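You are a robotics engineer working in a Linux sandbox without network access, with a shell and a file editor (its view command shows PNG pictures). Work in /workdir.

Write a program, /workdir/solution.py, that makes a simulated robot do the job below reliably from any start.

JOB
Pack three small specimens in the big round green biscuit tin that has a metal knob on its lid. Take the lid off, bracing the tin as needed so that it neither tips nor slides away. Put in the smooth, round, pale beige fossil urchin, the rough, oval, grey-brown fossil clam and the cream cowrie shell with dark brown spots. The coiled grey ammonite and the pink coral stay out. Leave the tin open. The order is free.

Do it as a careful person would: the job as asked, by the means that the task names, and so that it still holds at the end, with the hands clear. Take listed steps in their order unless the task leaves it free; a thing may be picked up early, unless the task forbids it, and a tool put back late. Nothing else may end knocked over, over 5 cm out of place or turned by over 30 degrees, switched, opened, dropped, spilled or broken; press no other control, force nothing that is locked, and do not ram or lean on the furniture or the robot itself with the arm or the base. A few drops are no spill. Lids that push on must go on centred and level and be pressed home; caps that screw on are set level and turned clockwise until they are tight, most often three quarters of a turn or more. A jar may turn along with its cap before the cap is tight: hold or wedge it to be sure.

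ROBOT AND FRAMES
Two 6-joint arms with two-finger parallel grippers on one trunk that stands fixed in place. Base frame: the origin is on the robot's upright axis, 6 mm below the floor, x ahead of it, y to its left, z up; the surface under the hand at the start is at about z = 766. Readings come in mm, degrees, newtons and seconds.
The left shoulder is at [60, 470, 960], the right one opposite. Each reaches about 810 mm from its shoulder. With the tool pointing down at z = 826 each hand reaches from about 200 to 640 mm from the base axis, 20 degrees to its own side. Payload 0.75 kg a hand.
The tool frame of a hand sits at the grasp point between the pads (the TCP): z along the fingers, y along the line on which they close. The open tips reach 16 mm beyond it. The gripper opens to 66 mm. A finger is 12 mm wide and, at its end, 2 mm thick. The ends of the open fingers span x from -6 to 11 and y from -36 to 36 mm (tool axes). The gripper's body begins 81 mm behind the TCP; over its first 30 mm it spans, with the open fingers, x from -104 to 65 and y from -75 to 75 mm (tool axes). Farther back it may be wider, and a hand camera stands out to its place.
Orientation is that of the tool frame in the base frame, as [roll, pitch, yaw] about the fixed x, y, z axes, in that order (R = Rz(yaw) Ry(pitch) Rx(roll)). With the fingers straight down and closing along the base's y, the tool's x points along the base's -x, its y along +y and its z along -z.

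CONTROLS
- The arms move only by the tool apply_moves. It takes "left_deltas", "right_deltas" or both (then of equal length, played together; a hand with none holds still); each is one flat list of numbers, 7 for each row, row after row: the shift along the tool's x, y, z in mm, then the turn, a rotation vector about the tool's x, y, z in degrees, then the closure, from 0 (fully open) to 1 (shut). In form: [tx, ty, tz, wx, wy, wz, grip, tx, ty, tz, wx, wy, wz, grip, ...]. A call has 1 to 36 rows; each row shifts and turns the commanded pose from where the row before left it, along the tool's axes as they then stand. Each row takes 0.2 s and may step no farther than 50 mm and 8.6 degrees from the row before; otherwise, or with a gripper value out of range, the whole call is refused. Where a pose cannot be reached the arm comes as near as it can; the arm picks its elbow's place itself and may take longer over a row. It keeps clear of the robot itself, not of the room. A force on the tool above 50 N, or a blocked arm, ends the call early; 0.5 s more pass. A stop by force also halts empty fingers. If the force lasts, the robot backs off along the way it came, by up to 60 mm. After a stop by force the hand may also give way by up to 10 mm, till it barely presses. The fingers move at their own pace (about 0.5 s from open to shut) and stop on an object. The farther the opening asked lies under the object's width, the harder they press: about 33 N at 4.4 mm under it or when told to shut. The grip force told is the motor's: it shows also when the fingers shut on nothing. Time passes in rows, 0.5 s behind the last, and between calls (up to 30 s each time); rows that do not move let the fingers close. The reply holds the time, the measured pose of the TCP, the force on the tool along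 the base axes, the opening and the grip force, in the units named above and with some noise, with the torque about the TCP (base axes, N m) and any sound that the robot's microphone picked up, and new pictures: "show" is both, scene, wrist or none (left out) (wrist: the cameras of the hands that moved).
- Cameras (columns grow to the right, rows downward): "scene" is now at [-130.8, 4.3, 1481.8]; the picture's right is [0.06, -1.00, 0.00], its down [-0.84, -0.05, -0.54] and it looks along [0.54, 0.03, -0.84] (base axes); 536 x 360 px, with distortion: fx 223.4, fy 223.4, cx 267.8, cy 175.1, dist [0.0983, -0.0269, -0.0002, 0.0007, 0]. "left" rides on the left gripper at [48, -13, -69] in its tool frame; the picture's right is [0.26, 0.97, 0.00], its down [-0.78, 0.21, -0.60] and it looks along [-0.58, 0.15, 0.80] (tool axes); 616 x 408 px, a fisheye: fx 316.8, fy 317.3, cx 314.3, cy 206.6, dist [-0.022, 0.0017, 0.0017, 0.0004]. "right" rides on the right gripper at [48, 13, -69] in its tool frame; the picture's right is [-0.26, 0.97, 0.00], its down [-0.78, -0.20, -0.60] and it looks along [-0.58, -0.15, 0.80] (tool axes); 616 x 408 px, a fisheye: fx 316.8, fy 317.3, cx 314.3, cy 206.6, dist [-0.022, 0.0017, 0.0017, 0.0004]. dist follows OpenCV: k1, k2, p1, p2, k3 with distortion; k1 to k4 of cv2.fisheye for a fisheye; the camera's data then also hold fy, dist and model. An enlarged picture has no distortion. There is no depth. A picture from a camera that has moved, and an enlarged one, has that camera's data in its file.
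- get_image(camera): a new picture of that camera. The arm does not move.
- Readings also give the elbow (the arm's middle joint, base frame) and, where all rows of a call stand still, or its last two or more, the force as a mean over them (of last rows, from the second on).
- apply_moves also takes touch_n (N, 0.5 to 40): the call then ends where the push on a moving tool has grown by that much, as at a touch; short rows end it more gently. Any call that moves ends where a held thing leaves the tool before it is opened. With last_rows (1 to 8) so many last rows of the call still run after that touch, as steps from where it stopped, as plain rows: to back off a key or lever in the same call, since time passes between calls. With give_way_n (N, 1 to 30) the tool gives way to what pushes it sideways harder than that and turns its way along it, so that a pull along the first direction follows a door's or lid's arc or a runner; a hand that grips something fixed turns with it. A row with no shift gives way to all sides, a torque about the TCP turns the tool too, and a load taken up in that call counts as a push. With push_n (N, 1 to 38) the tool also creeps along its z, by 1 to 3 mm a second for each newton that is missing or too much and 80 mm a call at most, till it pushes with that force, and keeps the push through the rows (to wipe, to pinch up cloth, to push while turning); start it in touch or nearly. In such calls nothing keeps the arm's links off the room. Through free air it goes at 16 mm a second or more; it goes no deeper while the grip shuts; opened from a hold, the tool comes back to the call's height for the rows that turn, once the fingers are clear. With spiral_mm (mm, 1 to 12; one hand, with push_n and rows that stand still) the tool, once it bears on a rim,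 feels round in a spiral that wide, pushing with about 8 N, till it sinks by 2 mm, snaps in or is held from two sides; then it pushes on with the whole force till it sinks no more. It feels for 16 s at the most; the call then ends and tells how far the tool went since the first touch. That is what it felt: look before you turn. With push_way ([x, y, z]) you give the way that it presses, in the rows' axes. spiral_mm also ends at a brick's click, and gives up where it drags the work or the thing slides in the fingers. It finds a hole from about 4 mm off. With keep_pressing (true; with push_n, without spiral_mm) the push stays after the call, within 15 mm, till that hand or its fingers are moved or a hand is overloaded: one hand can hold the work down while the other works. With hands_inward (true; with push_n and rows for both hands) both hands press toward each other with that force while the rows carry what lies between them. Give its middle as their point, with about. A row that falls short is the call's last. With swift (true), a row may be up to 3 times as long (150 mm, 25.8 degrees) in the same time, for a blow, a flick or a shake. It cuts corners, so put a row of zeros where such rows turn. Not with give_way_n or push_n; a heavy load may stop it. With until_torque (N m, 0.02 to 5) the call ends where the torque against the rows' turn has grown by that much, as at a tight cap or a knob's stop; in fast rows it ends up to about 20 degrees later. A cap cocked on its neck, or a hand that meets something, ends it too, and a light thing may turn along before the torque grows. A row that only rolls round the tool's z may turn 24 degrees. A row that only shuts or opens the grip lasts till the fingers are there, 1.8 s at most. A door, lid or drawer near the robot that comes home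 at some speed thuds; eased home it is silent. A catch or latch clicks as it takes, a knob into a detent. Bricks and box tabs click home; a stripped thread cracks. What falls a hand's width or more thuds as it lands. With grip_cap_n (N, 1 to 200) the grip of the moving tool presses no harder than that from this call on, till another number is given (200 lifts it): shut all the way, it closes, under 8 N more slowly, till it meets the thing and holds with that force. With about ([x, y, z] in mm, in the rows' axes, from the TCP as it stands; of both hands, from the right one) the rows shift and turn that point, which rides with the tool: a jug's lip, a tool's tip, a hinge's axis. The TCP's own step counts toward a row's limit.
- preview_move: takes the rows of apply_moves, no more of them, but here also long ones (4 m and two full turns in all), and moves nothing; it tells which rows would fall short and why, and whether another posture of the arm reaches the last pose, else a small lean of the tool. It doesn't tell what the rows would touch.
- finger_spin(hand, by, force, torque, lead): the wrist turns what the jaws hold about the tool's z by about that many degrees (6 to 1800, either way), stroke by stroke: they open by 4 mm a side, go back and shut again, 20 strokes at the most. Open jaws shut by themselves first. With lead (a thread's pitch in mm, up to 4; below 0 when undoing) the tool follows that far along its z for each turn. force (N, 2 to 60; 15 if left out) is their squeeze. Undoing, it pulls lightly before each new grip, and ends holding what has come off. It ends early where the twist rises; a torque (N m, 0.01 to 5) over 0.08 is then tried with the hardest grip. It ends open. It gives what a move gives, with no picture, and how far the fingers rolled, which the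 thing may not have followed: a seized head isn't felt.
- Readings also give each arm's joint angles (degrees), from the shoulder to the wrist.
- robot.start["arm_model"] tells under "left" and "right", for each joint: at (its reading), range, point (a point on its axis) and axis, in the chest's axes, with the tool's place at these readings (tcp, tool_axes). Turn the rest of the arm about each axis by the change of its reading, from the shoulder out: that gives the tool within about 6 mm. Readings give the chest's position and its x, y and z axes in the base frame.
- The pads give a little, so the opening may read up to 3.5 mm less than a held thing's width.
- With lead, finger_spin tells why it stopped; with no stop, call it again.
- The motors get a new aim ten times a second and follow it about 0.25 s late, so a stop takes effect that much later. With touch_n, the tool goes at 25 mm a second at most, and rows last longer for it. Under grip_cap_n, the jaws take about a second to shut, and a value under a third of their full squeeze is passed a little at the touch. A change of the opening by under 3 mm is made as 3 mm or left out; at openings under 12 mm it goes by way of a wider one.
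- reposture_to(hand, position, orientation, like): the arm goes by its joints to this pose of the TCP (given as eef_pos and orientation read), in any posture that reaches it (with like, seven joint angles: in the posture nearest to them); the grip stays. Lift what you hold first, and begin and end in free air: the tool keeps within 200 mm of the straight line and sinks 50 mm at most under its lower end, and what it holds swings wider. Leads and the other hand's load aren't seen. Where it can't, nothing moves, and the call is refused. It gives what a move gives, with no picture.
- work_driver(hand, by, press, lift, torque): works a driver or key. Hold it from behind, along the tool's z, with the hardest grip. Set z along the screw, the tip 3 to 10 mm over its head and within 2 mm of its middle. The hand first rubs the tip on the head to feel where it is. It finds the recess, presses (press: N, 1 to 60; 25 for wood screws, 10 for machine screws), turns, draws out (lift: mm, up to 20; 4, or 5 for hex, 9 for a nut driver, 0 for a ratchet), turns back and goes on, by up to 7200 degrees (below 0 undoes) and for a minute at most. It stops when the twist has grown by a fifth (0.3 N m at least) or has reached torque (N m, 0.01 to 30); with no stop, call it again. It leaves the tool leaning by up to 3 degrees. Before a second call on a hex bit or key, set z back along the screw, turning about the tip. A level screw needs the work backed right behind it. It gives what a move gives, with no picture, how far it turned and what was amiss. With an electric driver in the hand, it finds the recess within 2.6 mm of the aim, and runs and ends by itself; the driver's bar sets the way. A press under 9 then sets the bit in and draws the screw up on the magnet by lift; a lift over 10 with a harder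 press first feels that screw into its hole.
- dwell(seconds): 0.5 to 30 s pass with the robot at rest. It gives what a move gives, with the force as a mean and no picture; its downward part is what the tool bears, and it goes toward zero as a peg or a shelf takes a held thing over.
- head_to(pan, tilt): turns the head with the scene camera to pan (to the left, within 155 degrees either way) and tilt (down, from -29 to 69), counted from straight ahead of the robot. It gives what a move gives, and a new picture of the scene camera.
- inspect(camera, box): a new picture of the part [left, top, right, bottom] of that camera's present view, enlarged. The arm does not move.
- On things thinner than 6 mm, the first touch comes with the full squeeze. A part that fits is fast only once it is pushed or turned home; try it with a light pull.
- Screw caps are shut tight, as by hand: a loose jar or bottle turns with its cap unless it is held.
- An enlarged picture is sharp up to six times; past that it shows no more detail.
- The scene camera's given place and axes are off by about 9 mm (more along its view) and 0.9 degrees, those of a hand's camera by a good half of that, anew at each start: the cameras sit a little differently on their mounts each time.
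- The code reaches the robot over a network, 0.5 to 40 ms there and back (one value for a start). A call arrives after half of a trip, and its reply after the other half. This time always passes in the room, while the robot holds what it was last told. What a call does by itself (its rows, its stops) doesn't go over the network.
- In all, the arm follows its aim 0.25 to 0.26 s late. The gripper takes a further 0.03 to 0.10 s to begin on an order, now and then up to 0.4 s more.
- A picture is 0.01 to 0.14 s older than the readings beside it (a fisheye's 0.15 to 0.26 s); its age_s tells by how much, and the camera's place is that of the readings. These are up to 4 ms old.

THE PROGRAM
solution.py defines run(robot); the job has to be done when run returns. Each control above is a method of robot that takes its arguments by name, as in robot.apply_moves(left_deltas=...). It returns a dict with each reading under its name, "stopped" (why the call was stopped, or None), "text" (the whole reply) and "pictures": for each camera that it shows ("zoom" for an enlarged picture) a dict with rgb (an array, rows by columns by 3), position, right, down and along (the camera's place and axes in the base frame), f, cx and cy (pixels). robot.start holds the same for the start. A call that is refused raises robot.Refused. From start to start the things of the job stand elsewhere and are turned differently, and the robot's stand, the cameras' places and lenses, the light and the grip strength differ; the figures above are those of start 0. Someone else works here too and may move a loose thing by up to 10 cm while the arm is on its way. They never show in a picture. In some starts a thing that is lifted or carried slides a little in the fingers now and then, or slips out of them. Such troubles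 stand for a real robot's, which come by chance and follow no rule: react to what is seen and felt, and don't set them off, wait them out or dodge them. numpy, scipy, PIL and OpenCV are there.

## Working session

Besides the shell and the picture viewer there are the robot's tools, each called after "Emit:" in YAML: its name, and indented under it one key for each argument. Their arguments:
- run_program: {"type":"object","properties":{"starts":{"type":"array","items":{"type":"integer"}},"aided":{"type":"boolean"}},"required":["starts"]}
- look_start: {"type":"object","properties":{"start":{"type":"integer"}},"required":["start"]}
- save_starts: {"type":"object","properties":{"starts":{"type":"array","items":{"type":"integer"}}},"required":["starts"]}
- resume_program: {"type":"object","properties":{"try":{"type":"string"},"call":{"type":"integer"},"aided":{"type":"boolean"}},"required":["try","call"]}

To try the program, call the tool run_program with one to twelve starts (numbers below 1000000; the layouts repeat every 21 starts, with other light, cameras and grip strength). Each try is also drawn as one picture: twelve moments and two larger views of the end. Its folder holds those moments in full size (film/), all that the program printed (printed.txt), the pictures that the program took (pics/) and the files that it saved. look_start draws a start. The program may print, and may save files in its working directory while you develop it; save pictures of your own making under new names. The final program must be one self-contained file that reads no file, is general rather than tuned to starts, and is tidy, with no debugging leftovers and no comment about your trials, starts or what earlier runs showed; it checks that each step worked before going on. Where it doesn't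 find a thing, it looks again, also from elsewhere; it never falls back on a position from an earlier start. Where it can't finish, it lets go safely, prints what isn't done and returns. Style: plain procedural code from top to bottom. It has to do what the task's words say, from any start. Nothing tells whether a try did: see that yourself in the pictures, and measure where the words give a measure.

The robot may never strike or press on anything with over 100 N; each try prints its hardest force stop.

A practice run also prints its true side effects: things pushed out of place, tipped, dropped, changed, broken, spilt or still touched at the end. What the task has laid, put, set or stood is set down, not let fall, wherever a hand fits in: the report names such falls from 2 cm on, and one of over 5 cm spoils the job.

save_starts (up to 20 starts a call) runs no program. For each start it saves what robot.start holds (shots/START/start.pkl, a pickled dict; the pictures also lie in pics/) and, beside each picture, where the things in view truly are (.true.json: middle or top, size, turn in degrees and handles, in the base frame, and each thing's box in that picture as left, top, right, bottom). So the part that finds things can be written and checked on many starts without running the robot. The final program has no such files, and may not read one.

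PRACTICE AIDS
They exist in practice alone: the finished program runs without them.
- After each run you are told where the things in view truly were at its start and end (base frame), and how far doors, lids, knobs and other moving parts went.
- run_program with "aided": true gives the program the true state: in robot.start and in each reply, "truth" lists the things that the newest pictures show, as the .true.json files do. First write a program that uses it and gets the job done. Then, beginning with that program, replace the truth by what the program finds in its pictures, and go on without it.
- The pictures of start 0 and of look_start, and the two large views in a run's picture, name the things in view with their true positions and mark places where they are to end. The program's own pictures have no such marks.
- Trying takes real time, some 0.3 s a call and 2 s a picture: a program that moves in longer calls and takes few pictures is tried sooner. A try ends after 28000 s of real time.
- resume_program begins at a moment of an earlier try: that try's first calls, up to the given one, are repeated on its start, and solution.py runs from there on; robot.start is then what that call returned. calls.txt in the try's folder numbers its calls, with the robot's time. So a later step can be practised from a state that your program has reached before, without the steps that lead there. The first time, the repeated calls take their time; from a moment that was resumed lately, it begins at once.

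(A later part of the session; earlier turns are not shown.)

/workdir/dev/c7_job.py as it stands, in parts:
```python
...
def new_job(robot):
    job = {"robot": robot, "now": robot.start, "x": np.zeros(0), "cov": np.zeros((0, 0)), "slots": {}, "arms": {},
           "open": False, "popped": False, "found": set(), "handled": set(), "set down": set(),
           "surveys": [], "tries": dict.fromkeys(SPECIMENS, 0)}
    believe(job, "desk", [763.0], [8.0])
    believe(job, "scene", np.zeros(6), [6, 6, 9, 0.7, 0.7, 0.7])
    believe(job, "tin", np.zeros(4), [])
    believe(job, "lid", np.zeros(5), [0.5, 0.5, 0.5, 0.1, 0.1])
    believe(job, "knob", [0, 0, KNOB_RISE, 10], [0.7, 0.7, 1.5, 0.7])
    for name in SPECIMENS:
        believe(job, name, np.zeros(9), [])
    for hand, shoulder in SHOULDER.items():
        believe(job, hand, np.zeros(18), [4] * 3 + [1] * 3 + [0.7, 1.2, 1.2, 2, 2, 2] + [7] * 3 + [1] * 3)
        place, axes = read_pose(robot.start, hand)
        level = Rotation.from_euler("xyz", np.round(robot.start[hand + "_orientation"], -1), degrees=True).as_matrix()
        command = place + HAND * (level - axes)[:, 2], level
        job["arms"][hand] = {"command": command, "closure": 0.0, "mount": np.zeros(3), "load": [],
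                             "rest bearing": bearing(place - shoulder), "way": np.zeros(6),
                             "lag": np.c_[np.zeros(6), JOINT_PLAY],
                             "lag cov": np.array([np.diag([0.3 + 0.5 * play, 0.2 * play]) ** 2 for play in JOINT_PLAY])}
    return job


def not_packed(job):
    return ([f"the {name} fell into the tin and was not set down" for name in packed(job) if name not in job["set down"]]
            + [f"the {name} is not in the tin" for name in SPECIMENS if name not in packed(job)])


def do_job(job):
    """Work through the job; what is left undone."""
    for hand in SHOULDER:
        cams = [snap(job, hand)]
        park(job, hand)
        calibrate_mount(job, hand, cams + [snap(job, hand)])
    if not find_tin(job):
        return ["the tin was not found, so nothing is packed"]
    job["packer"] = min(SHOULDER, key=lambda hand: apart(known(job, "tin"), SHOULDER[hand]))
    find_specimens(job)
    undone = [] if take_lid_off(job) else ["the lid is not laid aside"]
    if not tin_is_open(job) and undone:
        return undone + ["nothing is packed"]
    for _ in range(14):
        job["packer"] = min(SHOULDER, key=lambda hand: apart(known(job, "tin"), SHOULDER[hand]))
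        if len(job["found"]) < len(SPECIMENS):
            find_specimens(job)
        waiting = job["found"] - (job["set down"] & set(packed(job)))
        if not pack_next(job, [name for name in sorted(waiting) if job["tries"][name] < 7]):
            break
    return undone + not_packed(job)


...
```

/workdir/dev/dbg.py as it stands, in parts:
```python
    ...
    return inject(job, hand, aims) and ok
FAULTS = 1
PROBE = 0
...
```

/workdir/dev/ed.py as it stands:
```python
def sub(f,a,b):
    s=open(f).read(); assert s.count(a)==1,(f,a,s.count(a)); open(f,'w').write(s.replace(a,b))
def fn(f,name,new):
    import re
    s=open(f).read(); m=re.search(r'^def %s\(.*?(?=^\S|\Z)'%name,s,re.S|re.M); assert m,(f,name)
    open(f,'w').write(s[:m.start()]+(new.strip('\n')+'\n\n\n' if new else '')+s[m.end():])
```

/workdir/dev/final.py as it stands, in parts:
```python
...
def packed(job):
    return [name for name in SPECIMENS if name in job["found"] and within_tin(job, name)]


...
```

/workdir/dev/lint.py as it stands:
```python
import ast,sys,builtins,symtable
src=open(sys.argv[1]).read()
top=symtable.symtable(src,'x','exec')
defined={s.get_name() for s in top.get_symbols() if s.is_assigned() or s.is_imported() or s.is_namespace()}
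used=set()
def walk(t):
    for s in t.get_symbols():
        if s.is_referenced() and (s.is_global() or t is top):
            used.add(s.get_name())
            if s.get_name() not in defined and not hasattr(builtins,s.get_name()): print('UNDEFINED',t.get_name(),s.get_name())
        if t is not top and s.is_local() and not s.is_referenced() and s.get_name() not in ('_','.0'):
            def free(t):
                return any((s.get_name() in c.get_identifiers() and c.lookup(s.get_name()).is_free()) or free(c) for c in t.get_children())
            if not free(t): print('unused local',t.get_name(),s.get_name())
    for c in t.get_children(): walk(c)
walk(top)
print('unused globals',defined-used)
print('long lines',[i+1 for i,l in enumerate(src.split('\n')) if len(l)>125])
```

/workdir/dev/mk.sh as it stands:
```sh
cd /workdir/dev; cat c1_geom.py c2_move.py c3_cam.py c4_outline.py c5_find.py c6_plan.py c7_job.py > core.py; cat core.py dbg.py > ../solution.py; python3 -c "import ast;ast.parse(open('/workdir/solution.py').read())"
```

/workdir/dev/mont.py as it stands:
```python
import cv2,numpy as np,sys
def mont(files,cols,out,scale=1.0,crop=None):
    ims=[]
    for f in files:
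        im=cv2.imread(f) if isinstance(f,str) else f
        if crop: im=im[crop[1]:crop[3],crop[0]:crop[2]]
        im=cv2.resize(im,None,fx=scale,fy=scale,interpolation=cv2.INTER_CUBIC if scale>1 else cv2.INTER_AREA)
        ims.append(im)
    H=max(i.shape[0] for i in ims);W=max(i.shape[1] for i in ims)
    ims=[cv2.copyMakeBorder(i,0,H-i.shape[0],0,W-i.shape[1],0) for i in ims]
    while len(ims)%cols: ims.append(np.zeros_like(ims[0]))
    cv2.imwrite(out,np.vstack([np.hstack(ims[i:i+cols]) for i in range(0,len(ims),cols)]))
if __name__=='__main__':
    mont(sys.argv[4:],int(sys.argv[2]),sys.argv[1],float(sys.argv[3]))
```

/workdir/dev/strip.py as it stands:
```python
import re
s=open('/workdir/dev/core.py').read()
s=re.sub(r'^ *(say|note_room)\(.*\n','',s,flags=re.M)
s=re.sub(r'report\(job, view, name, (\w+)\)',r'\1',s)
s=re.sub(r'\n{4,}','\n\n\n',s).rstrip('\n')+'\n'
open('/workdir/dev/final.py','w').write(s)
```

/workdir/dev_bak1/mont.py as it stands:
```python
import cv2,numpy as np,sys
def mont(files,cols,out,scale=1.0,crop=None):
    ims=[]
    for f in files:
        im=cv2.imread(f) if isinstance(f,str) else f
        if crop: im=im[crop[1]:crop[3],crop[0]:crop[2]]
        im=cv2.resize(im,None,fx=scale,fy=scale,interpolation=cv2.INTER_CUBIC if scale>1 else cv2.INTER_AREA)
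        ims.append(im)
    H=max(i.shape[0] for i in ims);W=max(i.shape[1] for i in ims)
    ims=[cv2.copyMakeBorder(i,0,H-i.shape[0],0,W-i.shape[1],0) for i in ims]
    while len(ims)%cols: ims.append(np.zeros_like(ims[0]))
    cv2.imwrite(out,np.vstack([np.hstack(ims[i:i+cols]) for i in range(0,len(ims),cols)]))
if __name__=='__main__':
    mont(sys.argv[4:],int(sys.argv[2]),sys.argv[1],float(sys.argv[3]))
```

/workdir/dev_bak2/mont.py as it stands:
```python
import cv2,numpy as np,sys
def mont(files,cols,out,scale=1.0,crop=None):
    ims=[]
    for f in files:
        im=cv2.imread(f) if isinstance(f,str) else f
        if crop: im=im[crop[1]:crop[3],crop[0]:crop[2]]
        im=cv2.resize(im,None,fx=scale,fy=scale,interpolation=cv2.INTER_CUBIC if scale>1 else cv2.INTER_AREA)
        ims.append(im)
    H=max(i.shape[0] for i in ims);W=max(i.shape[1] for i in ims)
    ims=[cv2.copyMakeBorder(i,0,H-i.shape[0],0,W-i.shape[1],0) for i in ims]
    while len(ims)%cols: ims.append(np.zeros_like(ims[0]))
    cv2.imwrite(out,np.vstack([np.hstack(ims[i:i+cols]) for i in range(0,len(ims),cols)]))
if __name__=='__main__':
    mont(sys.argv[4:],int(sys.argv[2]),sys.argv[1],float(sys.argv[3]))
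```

Emit:
run_program:
  starts: [107,114,53,105,60,56]
  aided: true

```text
start 107: the program ran to its end; ended at 300 s after 202 calls; force stops 0; side effects: fossil urchin was dropped, not set down; fossil urchin was let fall 6 cm into its place; picture: runs/029_start107/film.png
truly, at the start (base frame, mm): round tin middle [525.0, 87.0, 800.0], turned -84.0 degrees; fossil urchin middle [291.0, 45.0, 774.0], turned 161.0 degrees; fossil clam middle [375.0, 132.0, 770.0], turned 70.0 degrees; cowrie shell middle [381.0, 290.0, 770.0], turned 3.0 degrees; lid middle [525.0, 87.0, 846.0], turned -84.0 degrees; pink coral middle [638.0, -85.0, 785.0], turned -54.0 degrees; specimen dish middle [637.0, -83.0, 774.0], turned -84.0 degrees
truly, at the end (base frame, mm): round tin middle [524.0, 87.0, 800.0], turned -84.0 degrees; fossil urchin middle [528.0, 123.0, 778.0], turned -45.0 degrees; fossil clam middle [507.0, 68.0, 774.0], turned 40.0 degrees; cowrie shell middle [552.0, 39.0, 774.0], turned -70.0 degrees; door bolt middle [425.0, -405.0, 1030.0], slid to 0.0 (shut 0.0, open 18.0); lid middle [410.0, 474.0, 774.0], turned -45.0 degrees
truly, parts that move: door bolt slides from 0 (shut) to 18 (open) mm: 0 at the start, 0 to 0 on the way, 0 at the end; right table drawer slides from 0 (shut) to 290 (open) mm: 0 at the start, 0 to 0 on the way, 0 at the end; specimen scale tare button slides from 0 (shut) to 2 (open) mm: -0 at the start, -0 to -0 on the way, -0 at the end; ink pad lid turns from 0 (shut) to 172 (open) degrees: 155.6 at the start, 155.6 to 155.6 on the way, 155.6 at the end
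The urchin slipped out of the fingers.
Done.

start 114: the program ran to its end; ended at 339 s after 235 calls; force stops 0; side effects: cowrie was dropped, not set down; cowrie shell was let fall 9 cm into its place; picture: runs/029_start114/film.png
truly, at the start (base frame, mm): round tin middle [576.0, 42.0, 808.0], turned -89.0 degrees; fossil urchin middle [499.0, -117.0, 781.0], turned 180.0 degrees; fossil clam middle [389.0, 72.0, 778.0], turned -42.0 degrees; cowrie shell middle [550.0, 255.0, 779.0], turned 104.0 degrees; lid middle [576.0, 42.0, 853.0], turned -89.0 degrees
truly, at the end (base frame, mm): round tin middle [575.0, 42.0, 808.0], turned -89.0 degrees; fossil urchin middle [566.0, 13.0, 785.0], turned -147.0 degrees; fossil clam middle [626.0, 50.0, 782.0], turned -82.0 degrees; cowrie shell middle [611.0, -13.0, 783.0], turned 79.0 degrees; door bolt middle [438.0, -441.0, 1038.0], slid to 0.0 (shut 0.0, open 18.0); lid middle [446.0, 402.0, 782.0], turned -60.0 degrees
truly, parts that move: door bolt slides from 0 (shut) to 18 (open) mm: 0 at the start, 0 to 0 on the way, 0 at the end; right table drawer slides from 0 (shut) to 290 (open) mm: 0 at the start, 0 to 0 on the way, 0 at the end; specimen scale tare button slides from 0 (shut) to 2 (open) mm: -0 at the start, -0 to -0 on the way, -0 at the end; ink pad lid turns from 0 (shut) to 172 (open) degrees: 164.5 at the start, 164.5 to 164.5 on the way, 164.5 at the end
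The cowrie slipped out of the fingers.
The clam slipped out of the fingers.
Not done: the cowrie fell into the tin and was not set down.

start 53: the program ran to its end; ended at 237 s after 162 calls; force stops 0; side effects: fossil urchin was dropped, not set down; fossil urchin was let fall 8 cm into its place; picture: runs/029_start53/film.png
truly, at the start (base frame, mm): round tin middle [718.0, 533.0, 801.0], turned -50.0 degrees; fossil urchin middle [738.0, 364.0, 774.0], turned 12.0 degrees; fossil clam middle [621.0, 397.0, 771.0], turned 146.0 degrees; cowrie shell middle [500.0, 599.0, 772.0], turned 111.0 degrees
truly, at the end (base frame, mm): round tin middle [716.0, 533.0, 801.0], turned -50.0 degrees; fossil urchin middle [723.0, 596.0, 784.0], turned 114.0 degrees; fossil clam middle [763.0, 500.0, 775.0], turned 175.0 degrees; cowrie shell middle [726.0, 544.0, 776.0], turned -178.0 degrees
truly, parts that move: right table drawer slides from 0 (shut) to 290 (open) mm: 0 at the start, 0 to 0 on the way, 0 at the end; specimen scale tare button slides from 0 (shut) to 2 (open) mm: -0 at the start, -0 to -0 on the way, -0 at the end; ink pad lid turns from 0 (shut) to 172 (open) degrees: 165.7 at the start, 165.7 to 165.7 on the way, 165.7 at the end; door bolt slides from 0 (shut) to 18 (open) mm: 0 at the start, 0 to 0 on the way, 0 at the end
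The urchin slipped out of the fingers.
Not done: the urchin fell into the tin and was not set down.

start 105: the program ran to its end; ended at 390 s after 256 calls; force stops 0; side effects: cowrie was dropped, not set down; cowrie shell was let fall 6 cm into its place; picture: runs/029_start105/film.png
truly, at the start (base frame, mm): round tin middle [519.0, 79.0, 808.0], turned -86.0 degrees; fossil urchin middle [316.0, 35.0, 781.0], turned 70.0 degrees; fossil clam middle [305.0, 154.0, 777.0], turned 62.0 degrees; cowrie shell middle [287.0, 233.0, 779.0], turned 28.0 degrees; lid middle [519.0, 79.0, 854.0], turned -86.0 degrees; door bolt middle [404.0, -409.0, 1039.0], slid to 0.0 (shut 0.0, open 18.0)
truly, at the end (base frame, mm): round tin middle [519.0, 79.0, 808.0], turned -86.0 degrees; fossil urchin middle [565.0, 41.0, 785.0], turned 76.0 degrees; fossil clam middle [488.0, 82.0, 781.0], turned 179.0 degrees; cowrie shell middle [533.0, 117.0, 787.0], turned 80.0 degrees; door bolt middle [404.0, -409.0, 1039.0], slid to 0.0 (shut 0.0, open 18.0); lid middle [452.0, 341.0, 783.0], turned -64.0 degrees
truly, parts that move: door bolt slides from 0 (shut) to 18 (open) mm: 0 at the start, 0 to 0 on the way, 0 at the end; right table drawer slides from 0 (shut) to 290 (open) mm: 0 at the start, 0 to 0 on the way, 0 at the end; specimen scale tare button slides from 0 (shut) to 2 (open) mm: -0 at the start, -0 to -0 on the way, -0 at the end; ink pad lid turns from 0 (shut) to 172 (open) degrees: 153.8 at the start, 153.8 to 153.8 on the way, 153.8 at the end
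The cowrie slipped out of the fingers.
The cowrie slipped out of the fingers.
Done.

start 60: the program ran to its end; ended at 317 s after 216 calls; force stops 0; side effects: fossil clam was dropped, not set down; fossil clam was let fall 7 cm into its place; picture: runs/029_start60/film.png
truly, at the start (base frame, mm): round tin middle [427.0, 785.0, 806.0], turned -41.0 degrees; fossil urchin middle [428.0, 532.0, 780.0], turned -142.0 degrees; fossil clam middle [155.0, 715.0, 777.0], turned 56.0 degrees; cowrie shell middle [228.0, 649.0, 776.0], turned 114.0 degrees; door bolt middle [694.0, 360.0, 1037.0], slid to 0.0 (shut 0.0, open 18.0)
truly, at the end (base frame, mm): round tin middle [425.0, 784.0, 806.0], turned -41.0 degrees; fossil urchin middle [461.0, 814.0, 784.0], turned -120.0 degrees; fossil clam middle [403.0, 776.0, 781.0], turned 8.0 degrees; cowrie shell middle [461.0, 750.0, 780.0], turned -54.0 degrees; door bolt middle [694.0, 360.0, 1037.0], slid to 0.0 (shut 0.0, open 18.0)
truly, parts that move: door bolt slides from 0 (shut) to 18 (open) mm: 0 at the start, 0 to 0 on the way, 0 at the end; right table drawer slides from 0 (shut) to 290 (open) mm: 0 at the start, 0 to 0 on the way, 0 at the end; specimen scale tare button slides from 0 (shut) to 2 (open) mm: -0 at the start, -0 to -0 on the way, -0 at the end; ink pad lid turns from 0 (shut) to 172 (open) degrees: 158.8 at the start, 158.8 to 158.8 on the way, 158.8 at the end
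The clam slipped out of the fingers.
Done.

start 56: the program ran to its end; ended at 355 s after 261 calls; force stops 0; side effects: cowrie was dropped, not set down; cowrie shell was let fall 8 cm into its place; picture: runs/029_start56/film.png
truly, at the start (base frame, mm): round tin middle [526.0, 18.0, 800.0], turned -91.0 degrees; fossil urchin middle [298.0, -34.0, 774.0], turned 137.0 degrees; fossil clam middle [314.0, 114.0, 770.0], turned -174.0 degrees; cowrie shell middle [476.0, 187.0, 771.0], turned -156.0 degrees; lid middle [526.0, 18.0, 846.0], turned -91.0 degrees; pink coral middle [619.0, -165.0, 785.0], turned -61.0 degrees; specimen dish middle [618.0, -163.0, 773.0], turned -91.0 degrees
truly, at the end (base frame, mm): round tin middle [525.0, 19.0, 800.0], turned -91.0 degrees; fossil urchin middle [521.0, 25.0, 778.0], turned 115.0 degrees; fossil clam middle [586.0, 18.0, 774.0], turned 153.0 degrees; cowrie shell middle [543.0, -33.0, 775.0], turned 131.0 degrees; door bolt middle [371.0, -459.0, 1031.0], slid to 0.0 (shut 0.0, open 18.0); lid middle [445.0, 371.0, 775.0], turned -62.0 degrees
truly, parts that move: door bolt slides from 0 (shut) to 18 (open) mm: 0 at the start, 0 to 0 on the way, 0 at the end; right table drawer slides from 0 (shut) to 290 (open) mm: 0 at the start, 0 to 0 on the way, 0 at the end; specimen scale tare button slides from 0 (shut) to 2 (open) mm: -0 at the start, -0 to -0 on the way, -0 at the end; ink pad lid turns from 0 (shut) to 172 (open) degrees: 172 at the start, 172 to 172 on the way, 172 at the end
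The cowrie slipped out of the fingers.
The urchin slipped out of the fingers.
Done.
```

```bash
cd /workdir/dev; python3 - <<'E'
from ed import *
sub('c7_job.py','''           "open": False, "popped": False, "found": set(), "handled": set(), "set down": set(),
''','''           "open": False, "popped": False, "found": set(), "handled": set(), "set down": set(), "fell in": set(),
''')
sub('c7_job.py','''    return ([f"the {name} fell into the tin and was not set down" for name in packed(job) if name not in job["set down"]]
''','''    return ([f"the {name} fell into the tin before it could be set down" for name in sorted(job["fell in"])]
''')
sub('c7_job.py','''        waiting = job["found"] -''','''        job["fell in"] |= set(packed(job)) - job["set down"]
        waiting = job["found"] -''')
E
sed -i 's/^FAULTS = 1/FAULTS = 0/' dbg.py; bash mk.sh; python3 strip.py; python3 lint.py final.py | grep -v 'unused local'; cp final.py ../solution.py; wc -l ../solution.py; grep -nE 'say\(|report\(|DBG|truth' ../solution.py; rm -rf ../dev_bak3; cp -r . ../dev_bak3
```

```text
unused globals {'run'}
long lines []
1558 ../solution.py
```

Emit:
run_program:
  starts: [116,117,118,119,120,121,122,123,124,125]

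```text
start 116: the program ran to its end; ended at 230 s after 160 calls; force stops 0; side effects: none; picture: runs/030_start116/film.png
truly, at the start (base frame, mm): round tin middle [718.0, 533.0, 801.0], turned -50.0 degrees; fossil urchin middle [738.0, 364.0, 774.0], turned 12.0 degrees; fossil clam middle [621.0, 397.0, 771.0], turned 146.0 degrees; cowrie shell middle [500.0, 599.0, 772.0], turned 111.0 degrees
truly, at the end (base frame, mm): round tin middle [718.0, 534.0, 801.0], turned -50.0 degrees; fossil urchin middle [782.0, 540.0, 778.0], turned 6.0 degrees; fossil clam middle [737.0, 571.0, 775.0], turned -168.0 degrees; cowrie shell middle [736.0, 513.0, 776.0], turned 179.0 degrees
truly, parts that move: right table drawer slides from 0 (shut) to 290 (open) mm: 0 at the start, 0 to 0 on the way, 0 at the end; specimen scale tare button slides from 0 (shut) to 2 (open) mm: -0 at the start, -0 to -0 on the way, -0 at the end; ink pad lid turns from 0 (shut) to 172 (open) degrees: 165.7 at the start, 165.7 to 165.7 on the way, 165.7 at the end; left table drawer slides from 0 (shut) to 290 (open) mm: 0 at the start, 0 to 0 on the way, 0 at the end; door bolt slides from 0 (shut) to 18 (open) mm: 0 at the start, 0 to 0 on the way, 0 at the end
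Done.

start 117: the program ran to its end; ended at 261 s after 193 calls; force stops 0; side effects: none; picture: runs/030_start117/film.png
truly, at the start (base frame, mm): round tin middle [563.0, 23.0, 800.0], turned -85.0 degrees; fossil urchin middle [412.0, -6.0, 774.0], turned -78.0 degrees; fossil clam middle [333.0, -13.0, 770.0], turned -104.0 degrees; cowrie shell middle [413.0, 184.0, 770.0], turned -175.0 degrees; lid middle [563.0, 23.0, 845.0], turned -85.0 degrees; door bolt middle [455.0, -467.0, 1030.0], slid to 0.0 (shut 0.0, open 18.0); right table drawer middle [508.0, 149.0, 668.0], slid to 0.0 (shut 0.0, open 290.0); pink coral middle [673.0, -151.0, 785.0], turned -55.0 degrees
truly, at the end (base frame, mm): round tin middle [560.0, 24.0, 800.0], turned -85.0 degrees; fossil urchin middle [578.0, -40.0, 778.0], turned -110.0 degrees; fossil clam middle [624.0, 17.0, 774.0], turned -11.0 degrees; cowrie shell middle [572.0, 11.0, 774.0], turned 137.0 degrees; door bolt middle [455.0, -467.0, 1030.0], slid to 0.0 (shut 0.0, open 18.0); lid middle [443.0, 368.0, 774.0], turned -59.0 degrees
truly, parts that move: door bolt slides from 0 (shut) to 18 (open) mm: 0 at the start, 0 to 0 on the way, 0 at the end; right table drawer slides from 0 (shut) to 290 (open) mm: 0 at the start, 0 to 0 on the way, 0 at the end; specimen scale tare button slides from 0 (shut) to 2 (open) mm: -0 at the start, -0 to -0 on the way, -0 at the end; ink pad lid turns from 0 (shut) to 172 (open) degrees: 156.1 at the start, 156.1 to 156.1 on the way, 156.1 at the end
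Done.

start 118: the program ran to its end; ended at 230 s after 159 calls; force stops 0; side effects: none; picture: runs/030_start118/film.png
truly, at the start (base frame, mm): round tin middle [558.0, 48.0, 797.0], turned -86.0 degrees; fossil urchin middle [334.0, 69.0, 771.0], turned -156.0 degrees; fossil clam middle [396.0, 178.0, 767.0], turned -82.0 degrees; cowrie shell middle [483.0, 226.0, 767.0], turned 33.0 degrees; lid middle [558.0, 48.0, 843.0], turned -86.0 degrees
truly, at the end (base frame, mm): round tin middle [555.0, 50.0, 797.0], turned -86.0 degrees; fossil urchin middle [611.0, 25.0, 775.0], turned -96.0 degrees; fossil clam middle [570.0, 62.0, 771.0], turned -7.0 degrees; cowrie shell middle [550.0, -10.0, 771.0], turned -45.0 degrees; door bolt middle [447.0, -442.0, 1028.0], slid to 0.0 (shut 0.0, open 18.0)
truly, parts that move: door bolt slides from 0 (shut) to 18 (open) mm: 0 at the start, 0 to 0 on the way, 0 at the end; right table drawer slides from 0 (shut) to 290 (open) mm: 0 at the start, 0 to 0 on the way, 0 at the end; specimen scale tare button slides from 0 (shut) to 2 (open) mm: -0 at the start, -0 to -0 on the way, -0 at the end; ink pad lid turns from 0 (shut) to 172 (open) degrees: 163.8 at the start, 163.8 to 163.8 on the way, 163.8 at the end
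Done.

start 119: the program ran to its end; ended at 244 s after 165 calls; force stops 0; side effects: none; picture: runs/030_start119/film.png
truly, at the start (base frame, mm): round tin middle [526.0, 18.0, 800.0], turned -91.0 degrees; fossil urchin middle [298.0, -34.0, 774.0], turned 137.0 degrees; fossil clam middle [314.0, 114.0, 770.0], turned -174.0 degrees; cowrie shell middle [476.0, 187.0, 771.0], turned -156.0 degrees; lid middle [526.0, 18.0, 846.0], turned -91.0 degrees; ink pad middle [664.0, 251.0, 764.0], turned -82.0 degrees; right table drawer middle [482.0, 149.0, 668.0], slid to 0.0 (shut 0.0, open 290.0)
truly, at the end (base frame, mm): round tin middle [524.0, 22.0, 800.0], turned -91.0 degrees; fossil urchin middle [538.0, -37.0, 778.0], turned 137.0 degrees; fossil clam middle [514.0, 21.0, 774.0], turned -8.0 degrees; cowrie shell middle [566.0, 20.0, 775.0], turned 112.0 degrees; door bolt middle [371.0, -459.0, 1031.0], slid to 0.0 (shut 0.0, open 18.0); lid middle [500.0, 375.0, 775.0], turned -58.0 degrees
truly, parts that move: right table drawer slides from 0 (shut) to 290 (open) mm: 0 at the start, 0 to 0 on the way, 0 at the end; door bolt slides from 0 (shut) to 18 (open) mm: 0 at the start, 0 to 0 on the way, 0 at the end; specimen scale tare button slides from 0 (shut) to 2 (open) mm: -0 at the start, -0 to -0 on the way, -0 at the end; ink pad lid turns from 0 (shut) to 172 (open) degrees: 172 at the start, 172 to 172 on the way, 172 at the end
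Done.

start 120: the program ran to its end; ended at 304 s after 199 calls; force stops 0; side effects: none; picture: runs/030_start120/film.png
truly, at the start (base frame, mm): round tin middle [540.0, -55.0, 812.0], turned -97.0 degrees; fossil urchin middle [286.0, -202.0, 785.0], turned -139.0 degrees; fossil clam middle [372.0, -5.0, 782.0], turned -67.0 degrees; cowrie shell middle [529.0, 204.0, 783.0], turned 81.0 degrees; door bolt middle [339.0, -515.0, 1043.0], slid to 0.0 (shut 0.0, open 18.0); lid middle [540.0, -55.0, 858.0], turned -97.0 degrees; pink coral middle [615.0, -247.0, 797.0], turned -67.0 degrees; right table drawer middle [510.0, 79.0, 680.0], slid to 0.0 (shut 0.0, open 290.0); specimen dish middle [614.0, -245.0, 785.0], turned -97.0 degrees
truly, at the end (base frame, mm): round tin middle [539.0, -51.0, 812.0], turned -97.0 degrees; fossil urchin middle [570.0, 2.0, 789.0], turned -156.0 degrees; fossil clam middle [576.0, -65.0, 786.0], turned -179.0 degrees; cowrie shell middle [513.0, -41.0, 787.0], turned 16.0 degrees; door bolt middle [339.0, -515.0, 1043.0], slid to 0.0 (shut 0.0, open 18.0)
truly, parts that move: door bolt slides from 0 (shut) to 18 (open) mm: 0 at the start, 0 to 0 on the way, 0 at the end; right table drawer slides from 0 (shut) to 290 (open) mm: 0 at the start, 0 to 0 on the way, 0 at the end; specimen scale tare button slides from 0 (shut) to 2 (open) mm: -0 at the start, -0 to -0 on the way, -0 at the end; ink pad lid turns from 0 (shut) to 172 (open) degrees: 152.6 at the start, 152.6 to 152.6 on the way, 152.6 at the end
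Done.

start 121: the program ran to its end; ended at 277 s after 198 calls; force stops 0; side effects: none; picture: runs/030_start121/film.png
truly, at the start (base frame, mm): round tin middle [547.0, 116.0, 811.0], turned -84.0 degrees; fossil urchin middle [414.0, -86.0, 784.0], turned -11.0 degrees; fossil clam middle [315.0, 91.0, 780.0], turned 74.0 degrees; cowrie shell middle [299.0, 209.0, 781.0], turned 75.0 degrees; door bolt middle [451.0, -376.0, 1041.0], slid to 0.0 (shut 0.0, open 18.0); lid middle [547.0, 116.0, 856.0], turned -84.0 degrees
truly, at the end (base frame, mm): round tin middle [546.0, 118.0, 811.0], turned -84.0 degrees; fossil urchin middle [517.0, 136.0, 788.0], turned 38.0 degrees; fossil clam middle [573.0, 140.0, 784.0], turned -112.0 degrees; cowrie shell middle [573.0, 77.0, 785.0], turned 116.0 degrees; door bolt middle [451.0, -376.0, 1041.0], slid to 0.0 (shut 0.0, open 18.0); lid middle [449.0, 345.0, 785.0], turned -66.0 degrees
truly, parts that move: door bolt slides from 0 (shut) to 18 (open) mm: 0 at the start, 0 to 0 on the way, 0 at the end; right table drawer slides from 0 (shut) to 290 (open) mm: 0 at the start, 0 to 0 on the way, 0 at the end; specimen scale tare button slides from 0 (shut) to 2 (open) mm: -0 at the start, -0 to -0 on the way, -0 at the end; ink pad lid turns from 0 (shut) to 172 (open) degrees: 172 at the start, 172 to 172 on the way, 172 at the end
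The urchin slipped out of the fingers.
Done.

start 122: the program ran to its end; ended at 238 s after 165 calls; force stops 0; side effects: none; picture: runs/030_start122/film.png
truly, at the start (base frame, mm): round tin middle [563.0, -697.0, 807.0], turned -133.0 degrees; fossil urchin middle [390.0, -557.0, 780.0], turned -170.0 degrees; fossil clam middle [507.0, -426.0, 776.0], turned 66.0 degrees; cowrie shell middle [602.0, -477.0, 777.0], turned 31.0 degrees; door bolt middle [130.0, -951.0, 1037.0], slid to 0.0 (shut 0.0, open 18.0); pink coral middle [510.0, -896.0, 791.0], turned -103.0 degrees
truly, at the end (base frame, mm): round tin middle [563.0, -697.0, 807.0], turned -132.0 degrees; fossil urchin middle [580.0, -664.0, 784.0], turned 124.0 degrees; fossil clam middle [540.0, -706.0, 780.0], turned 12.0 degrees; cowrie shell middle [606.0, -717.0, 781.0], turned -20.0 degrees; door bolt middle [130.0, -951.0, 1037.0], slid to 0.0 (shut 0.0, open 18.0); lid middle [324.0, -757.0, 781.0], turned -156.0 degrees
truly, parts that move: door bolt slides from 0 (shut) to 18 (open) mm: 0 at the start, 0 to 0 on the way, 0 at the end; right table drawer slides from 0 (shut) to 290 (open) mm: 0 at the start, 0 to 0 on the way, 0 at the end; specimen scale tare button slides from 0 (shut) to 2 (open) mm: -0 at the start, -0 to -0 on the way, -0 at the end; ink pad lid turns from 0 (shut) to 172 (open) degrees: 167.7 at the start, 167.7 to 167.7 on the way, 167.7 at the end
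Done.

start 123: the program ran to its end; ended at 246 s after 171 calls; force stops 0; side effects: none; picture: runs/030_start123/film.png
truly, at the start (base frame, mm): round tin middle [427.0, 785.0, 806.0], turned -41.0 degrees; fossil urchin middle [428.0, 532.0, 780.0], turned -142.0 degrees; fossil clam middle [155.0, 715.0, 777.0], turned 56.0 degrees; cowrie shell middle [228.0, 649.0, 776.0], turned 114.0 degrees; door bolt middle [694.0, 360.0, 1037.0], slid to 0.0 (shut 0.0, open 18.0)
truly, at the end (base frame, mm): round tin middle [425.0, 784.0, 806.0], turned -41.0 degrees; fossil urchin middle [450.0, 828.0, 784.0], turned -91.0 degrees; fossil clam middle [394.0, 780.0, 781.0], turned 12.0 degrees; cowrie shell middle [448.0, 768.0, 780.0], turned 46.0 degrees; door bolt middle [694.0, 360.0, 1037.0], slid to 0.0 (shut 0.0, open 18.0)
truly, parts that move: door bolt slides from 0 (shut) to 18 (open) mm: 0 at the start, 0 to 0 on the way, 0 at the end; right table drawer slides from 0 (shut) to 290 (open) mm: 0 at the start, 0 to 0 on the way, 0 at the end; specimen scale tare button slides from 0 (shut) to 2 (open) mm: -0 at the start, -0 to -0 on the way, -0 at the end; ink pad lid turns from 0 (shut) to 172 (open) degrees: 158.8 at the start, 158.8 to 158.8 on the way, 158.8 at the end
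Done.

start 124: the program ran to its end; ended at 238 s after 164 calls; force stops 0; side effects: none; picture: runs/030_start124/film.png
truly, at the start (base frame, mm): round tin middle [486.0, 44.0, 793.0], turned -89.0 degrees; fossil urchin middle [403.0, -96.0, 766.0], turned 73.0 degrees; fossil clam middle [284.0, 143.0, 763.0], turned -25.0 degrees; cowrie shell middle [432.0, 259.0, 763.0], turned 37.0 degrees; lid middle [486.0, 44.0, 838.0], turned -89.0 degrees; ink pad middle [619.0, 280.0, 757.0], turned -80.0 degrees; ink pad lid middle [693.0, 293.0, 769.0], turned to 165.7 degrees (shut 0.0, open 172.0); rubber stamp middle [551.0, 575.0, 789.0], turned -89.0 degrees; pink coral middle [583.0, -137.0, 777.0], turned -59.0 degrees; ammonite label card middle [702.0, 411.0, 751.0], turned -100.0 degrees; specimen dish middle [583.0, -135.0, 766.0], turned -89.0 degrees
truly, at the end (base frame, mm): round tin middle [484.0, 44.0, 793.0], turned -90.0 degrees; fossil urchin middle [462.0, 40.0, 770.0], turned 69.0 degrees; fossil clam middle [518.0, 65.0, 767.0], turned 35.0 degrees; cowrie shell middle [509.0, -8.0, 767.0], turned -76.0 degrees; door bolt middle [343.0, -437.0, 1023.0], slid to 0.0 (shut 0.0, open 18.0); lid middle [408.0, 443.0, 767.0], turned -49.0 degrees
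truly, parts that move: ink pad lid turns from 0 (shut) to 172 (open) degrees: 165.7 at the start, 165.7 to 165.7 on the way, 165.7 at the end; door bolt slides from 0 (shut) to 18 (open) mm: 0 at the start, 0 to 0 on the way, 0 at the end; specimen scale tare button slides from 0 (shut) to 2 (open) mm: -0 at the start, -0 to -0 on the way, -0 at the end; left table drawer slides from 0 (shut) to 290 (open) mm: 0 at the start, 0 to 0 on the way, 0 at the end
Done.

start 125: the program ran to its end; ended at 319 s after 228 calls; force stops 0; side effects: none; picture: runs/030_start125/film.png
truly, at the start (base frame, mm): round tin middle [476.0, -115.0, 806.0], turned -90.0 degrees; fossil urchin middle [322.0, -55.0, 779.0], turned -138.0 degrees; fossil clam middle [389.0, 33.0, 775.0], turned 87.0 degrees; cowrie shell middle [379.0, 135.0, 777.0], turned 145.0 degrees; lid middle [476.0, -115.0, 852.0], turned -90.0 degrees; pink coral middle [571.0, -297.0, 790.0], turned -60.0 degrees; specimen dish middle [570.0, -295.0, 779.0], turned -90.0 degrees; specimen scale tare button middle [669.0, -105.0, 783.0], slid to -0.0 (shut 0.0, open 2.0); fossil brush middle [710.0, -221.0, 781.0], turned -28.0 degrees
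truly, at the end (base frame, mm): round tin middle [475.0, -115.0, 806.0], turned -90.0 degrees; fossil urchin middle [511.0, -120.0, 783.0], turned 77.0 degrees; fossil clam middle [489.0, -68.0, 779.0], turned 62.0 degrees; cowrie shell middle [454.0, -122.0, 781.0], turned 38.0 degrees; lid middle [349.0, -311.0, 781.0], turned -103.0 degrees
truly, parts that move: specimen scale tare button slides from 0 (shut) to 2 (open) mm: -0 at the start, -0 to -0 on the way, -0 at the end; ink pad lid turns from 0 (shut) to 172 (open) degrees: 160.7 at the start, 160.7 to 160.7 on the way, 160.7 at the end
Done.
```

```bash
cd /workdir; ls runs/030_start116/film | tr '\n' ' '; cat > dev/ends.py <<'E'
import sys,cv2,glob
sys.path.insert(0,'/workdir/dev')
from mont import mont
ims=[]
for d in sorted(glob.glob('/workdir/runs/%s_*'%sys.argv[1])):
    a=cv2.resize(cv2.imread(d+'/film.png')[400:600,970:1270],(474,316),interpolation=cv2.INTER_CUBIC)
    F=sorted(glob.glob(d+'/film/*.png'))
    if len(F)==12: a=cv2.resize(cv2.imread(F[-1]),(474,316),interpolation=cv2.INTER_AREA)
    cv2.putText(a,d.split('start')[1],(5,305),0,.7,(255,255,0)); ims.append(a)
mont(ims,4,'/tmp/a.png',1)
E
python3 dev/ends.py 030
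```

```text
00_0s.png 01_12s.png 02_33s.png 03_43s.png 04_64s.png 05_81s.png 06_99s.png 07_120s.png 08_147s.png 09_165s.png 10_203s.png 11_230s.png 
```

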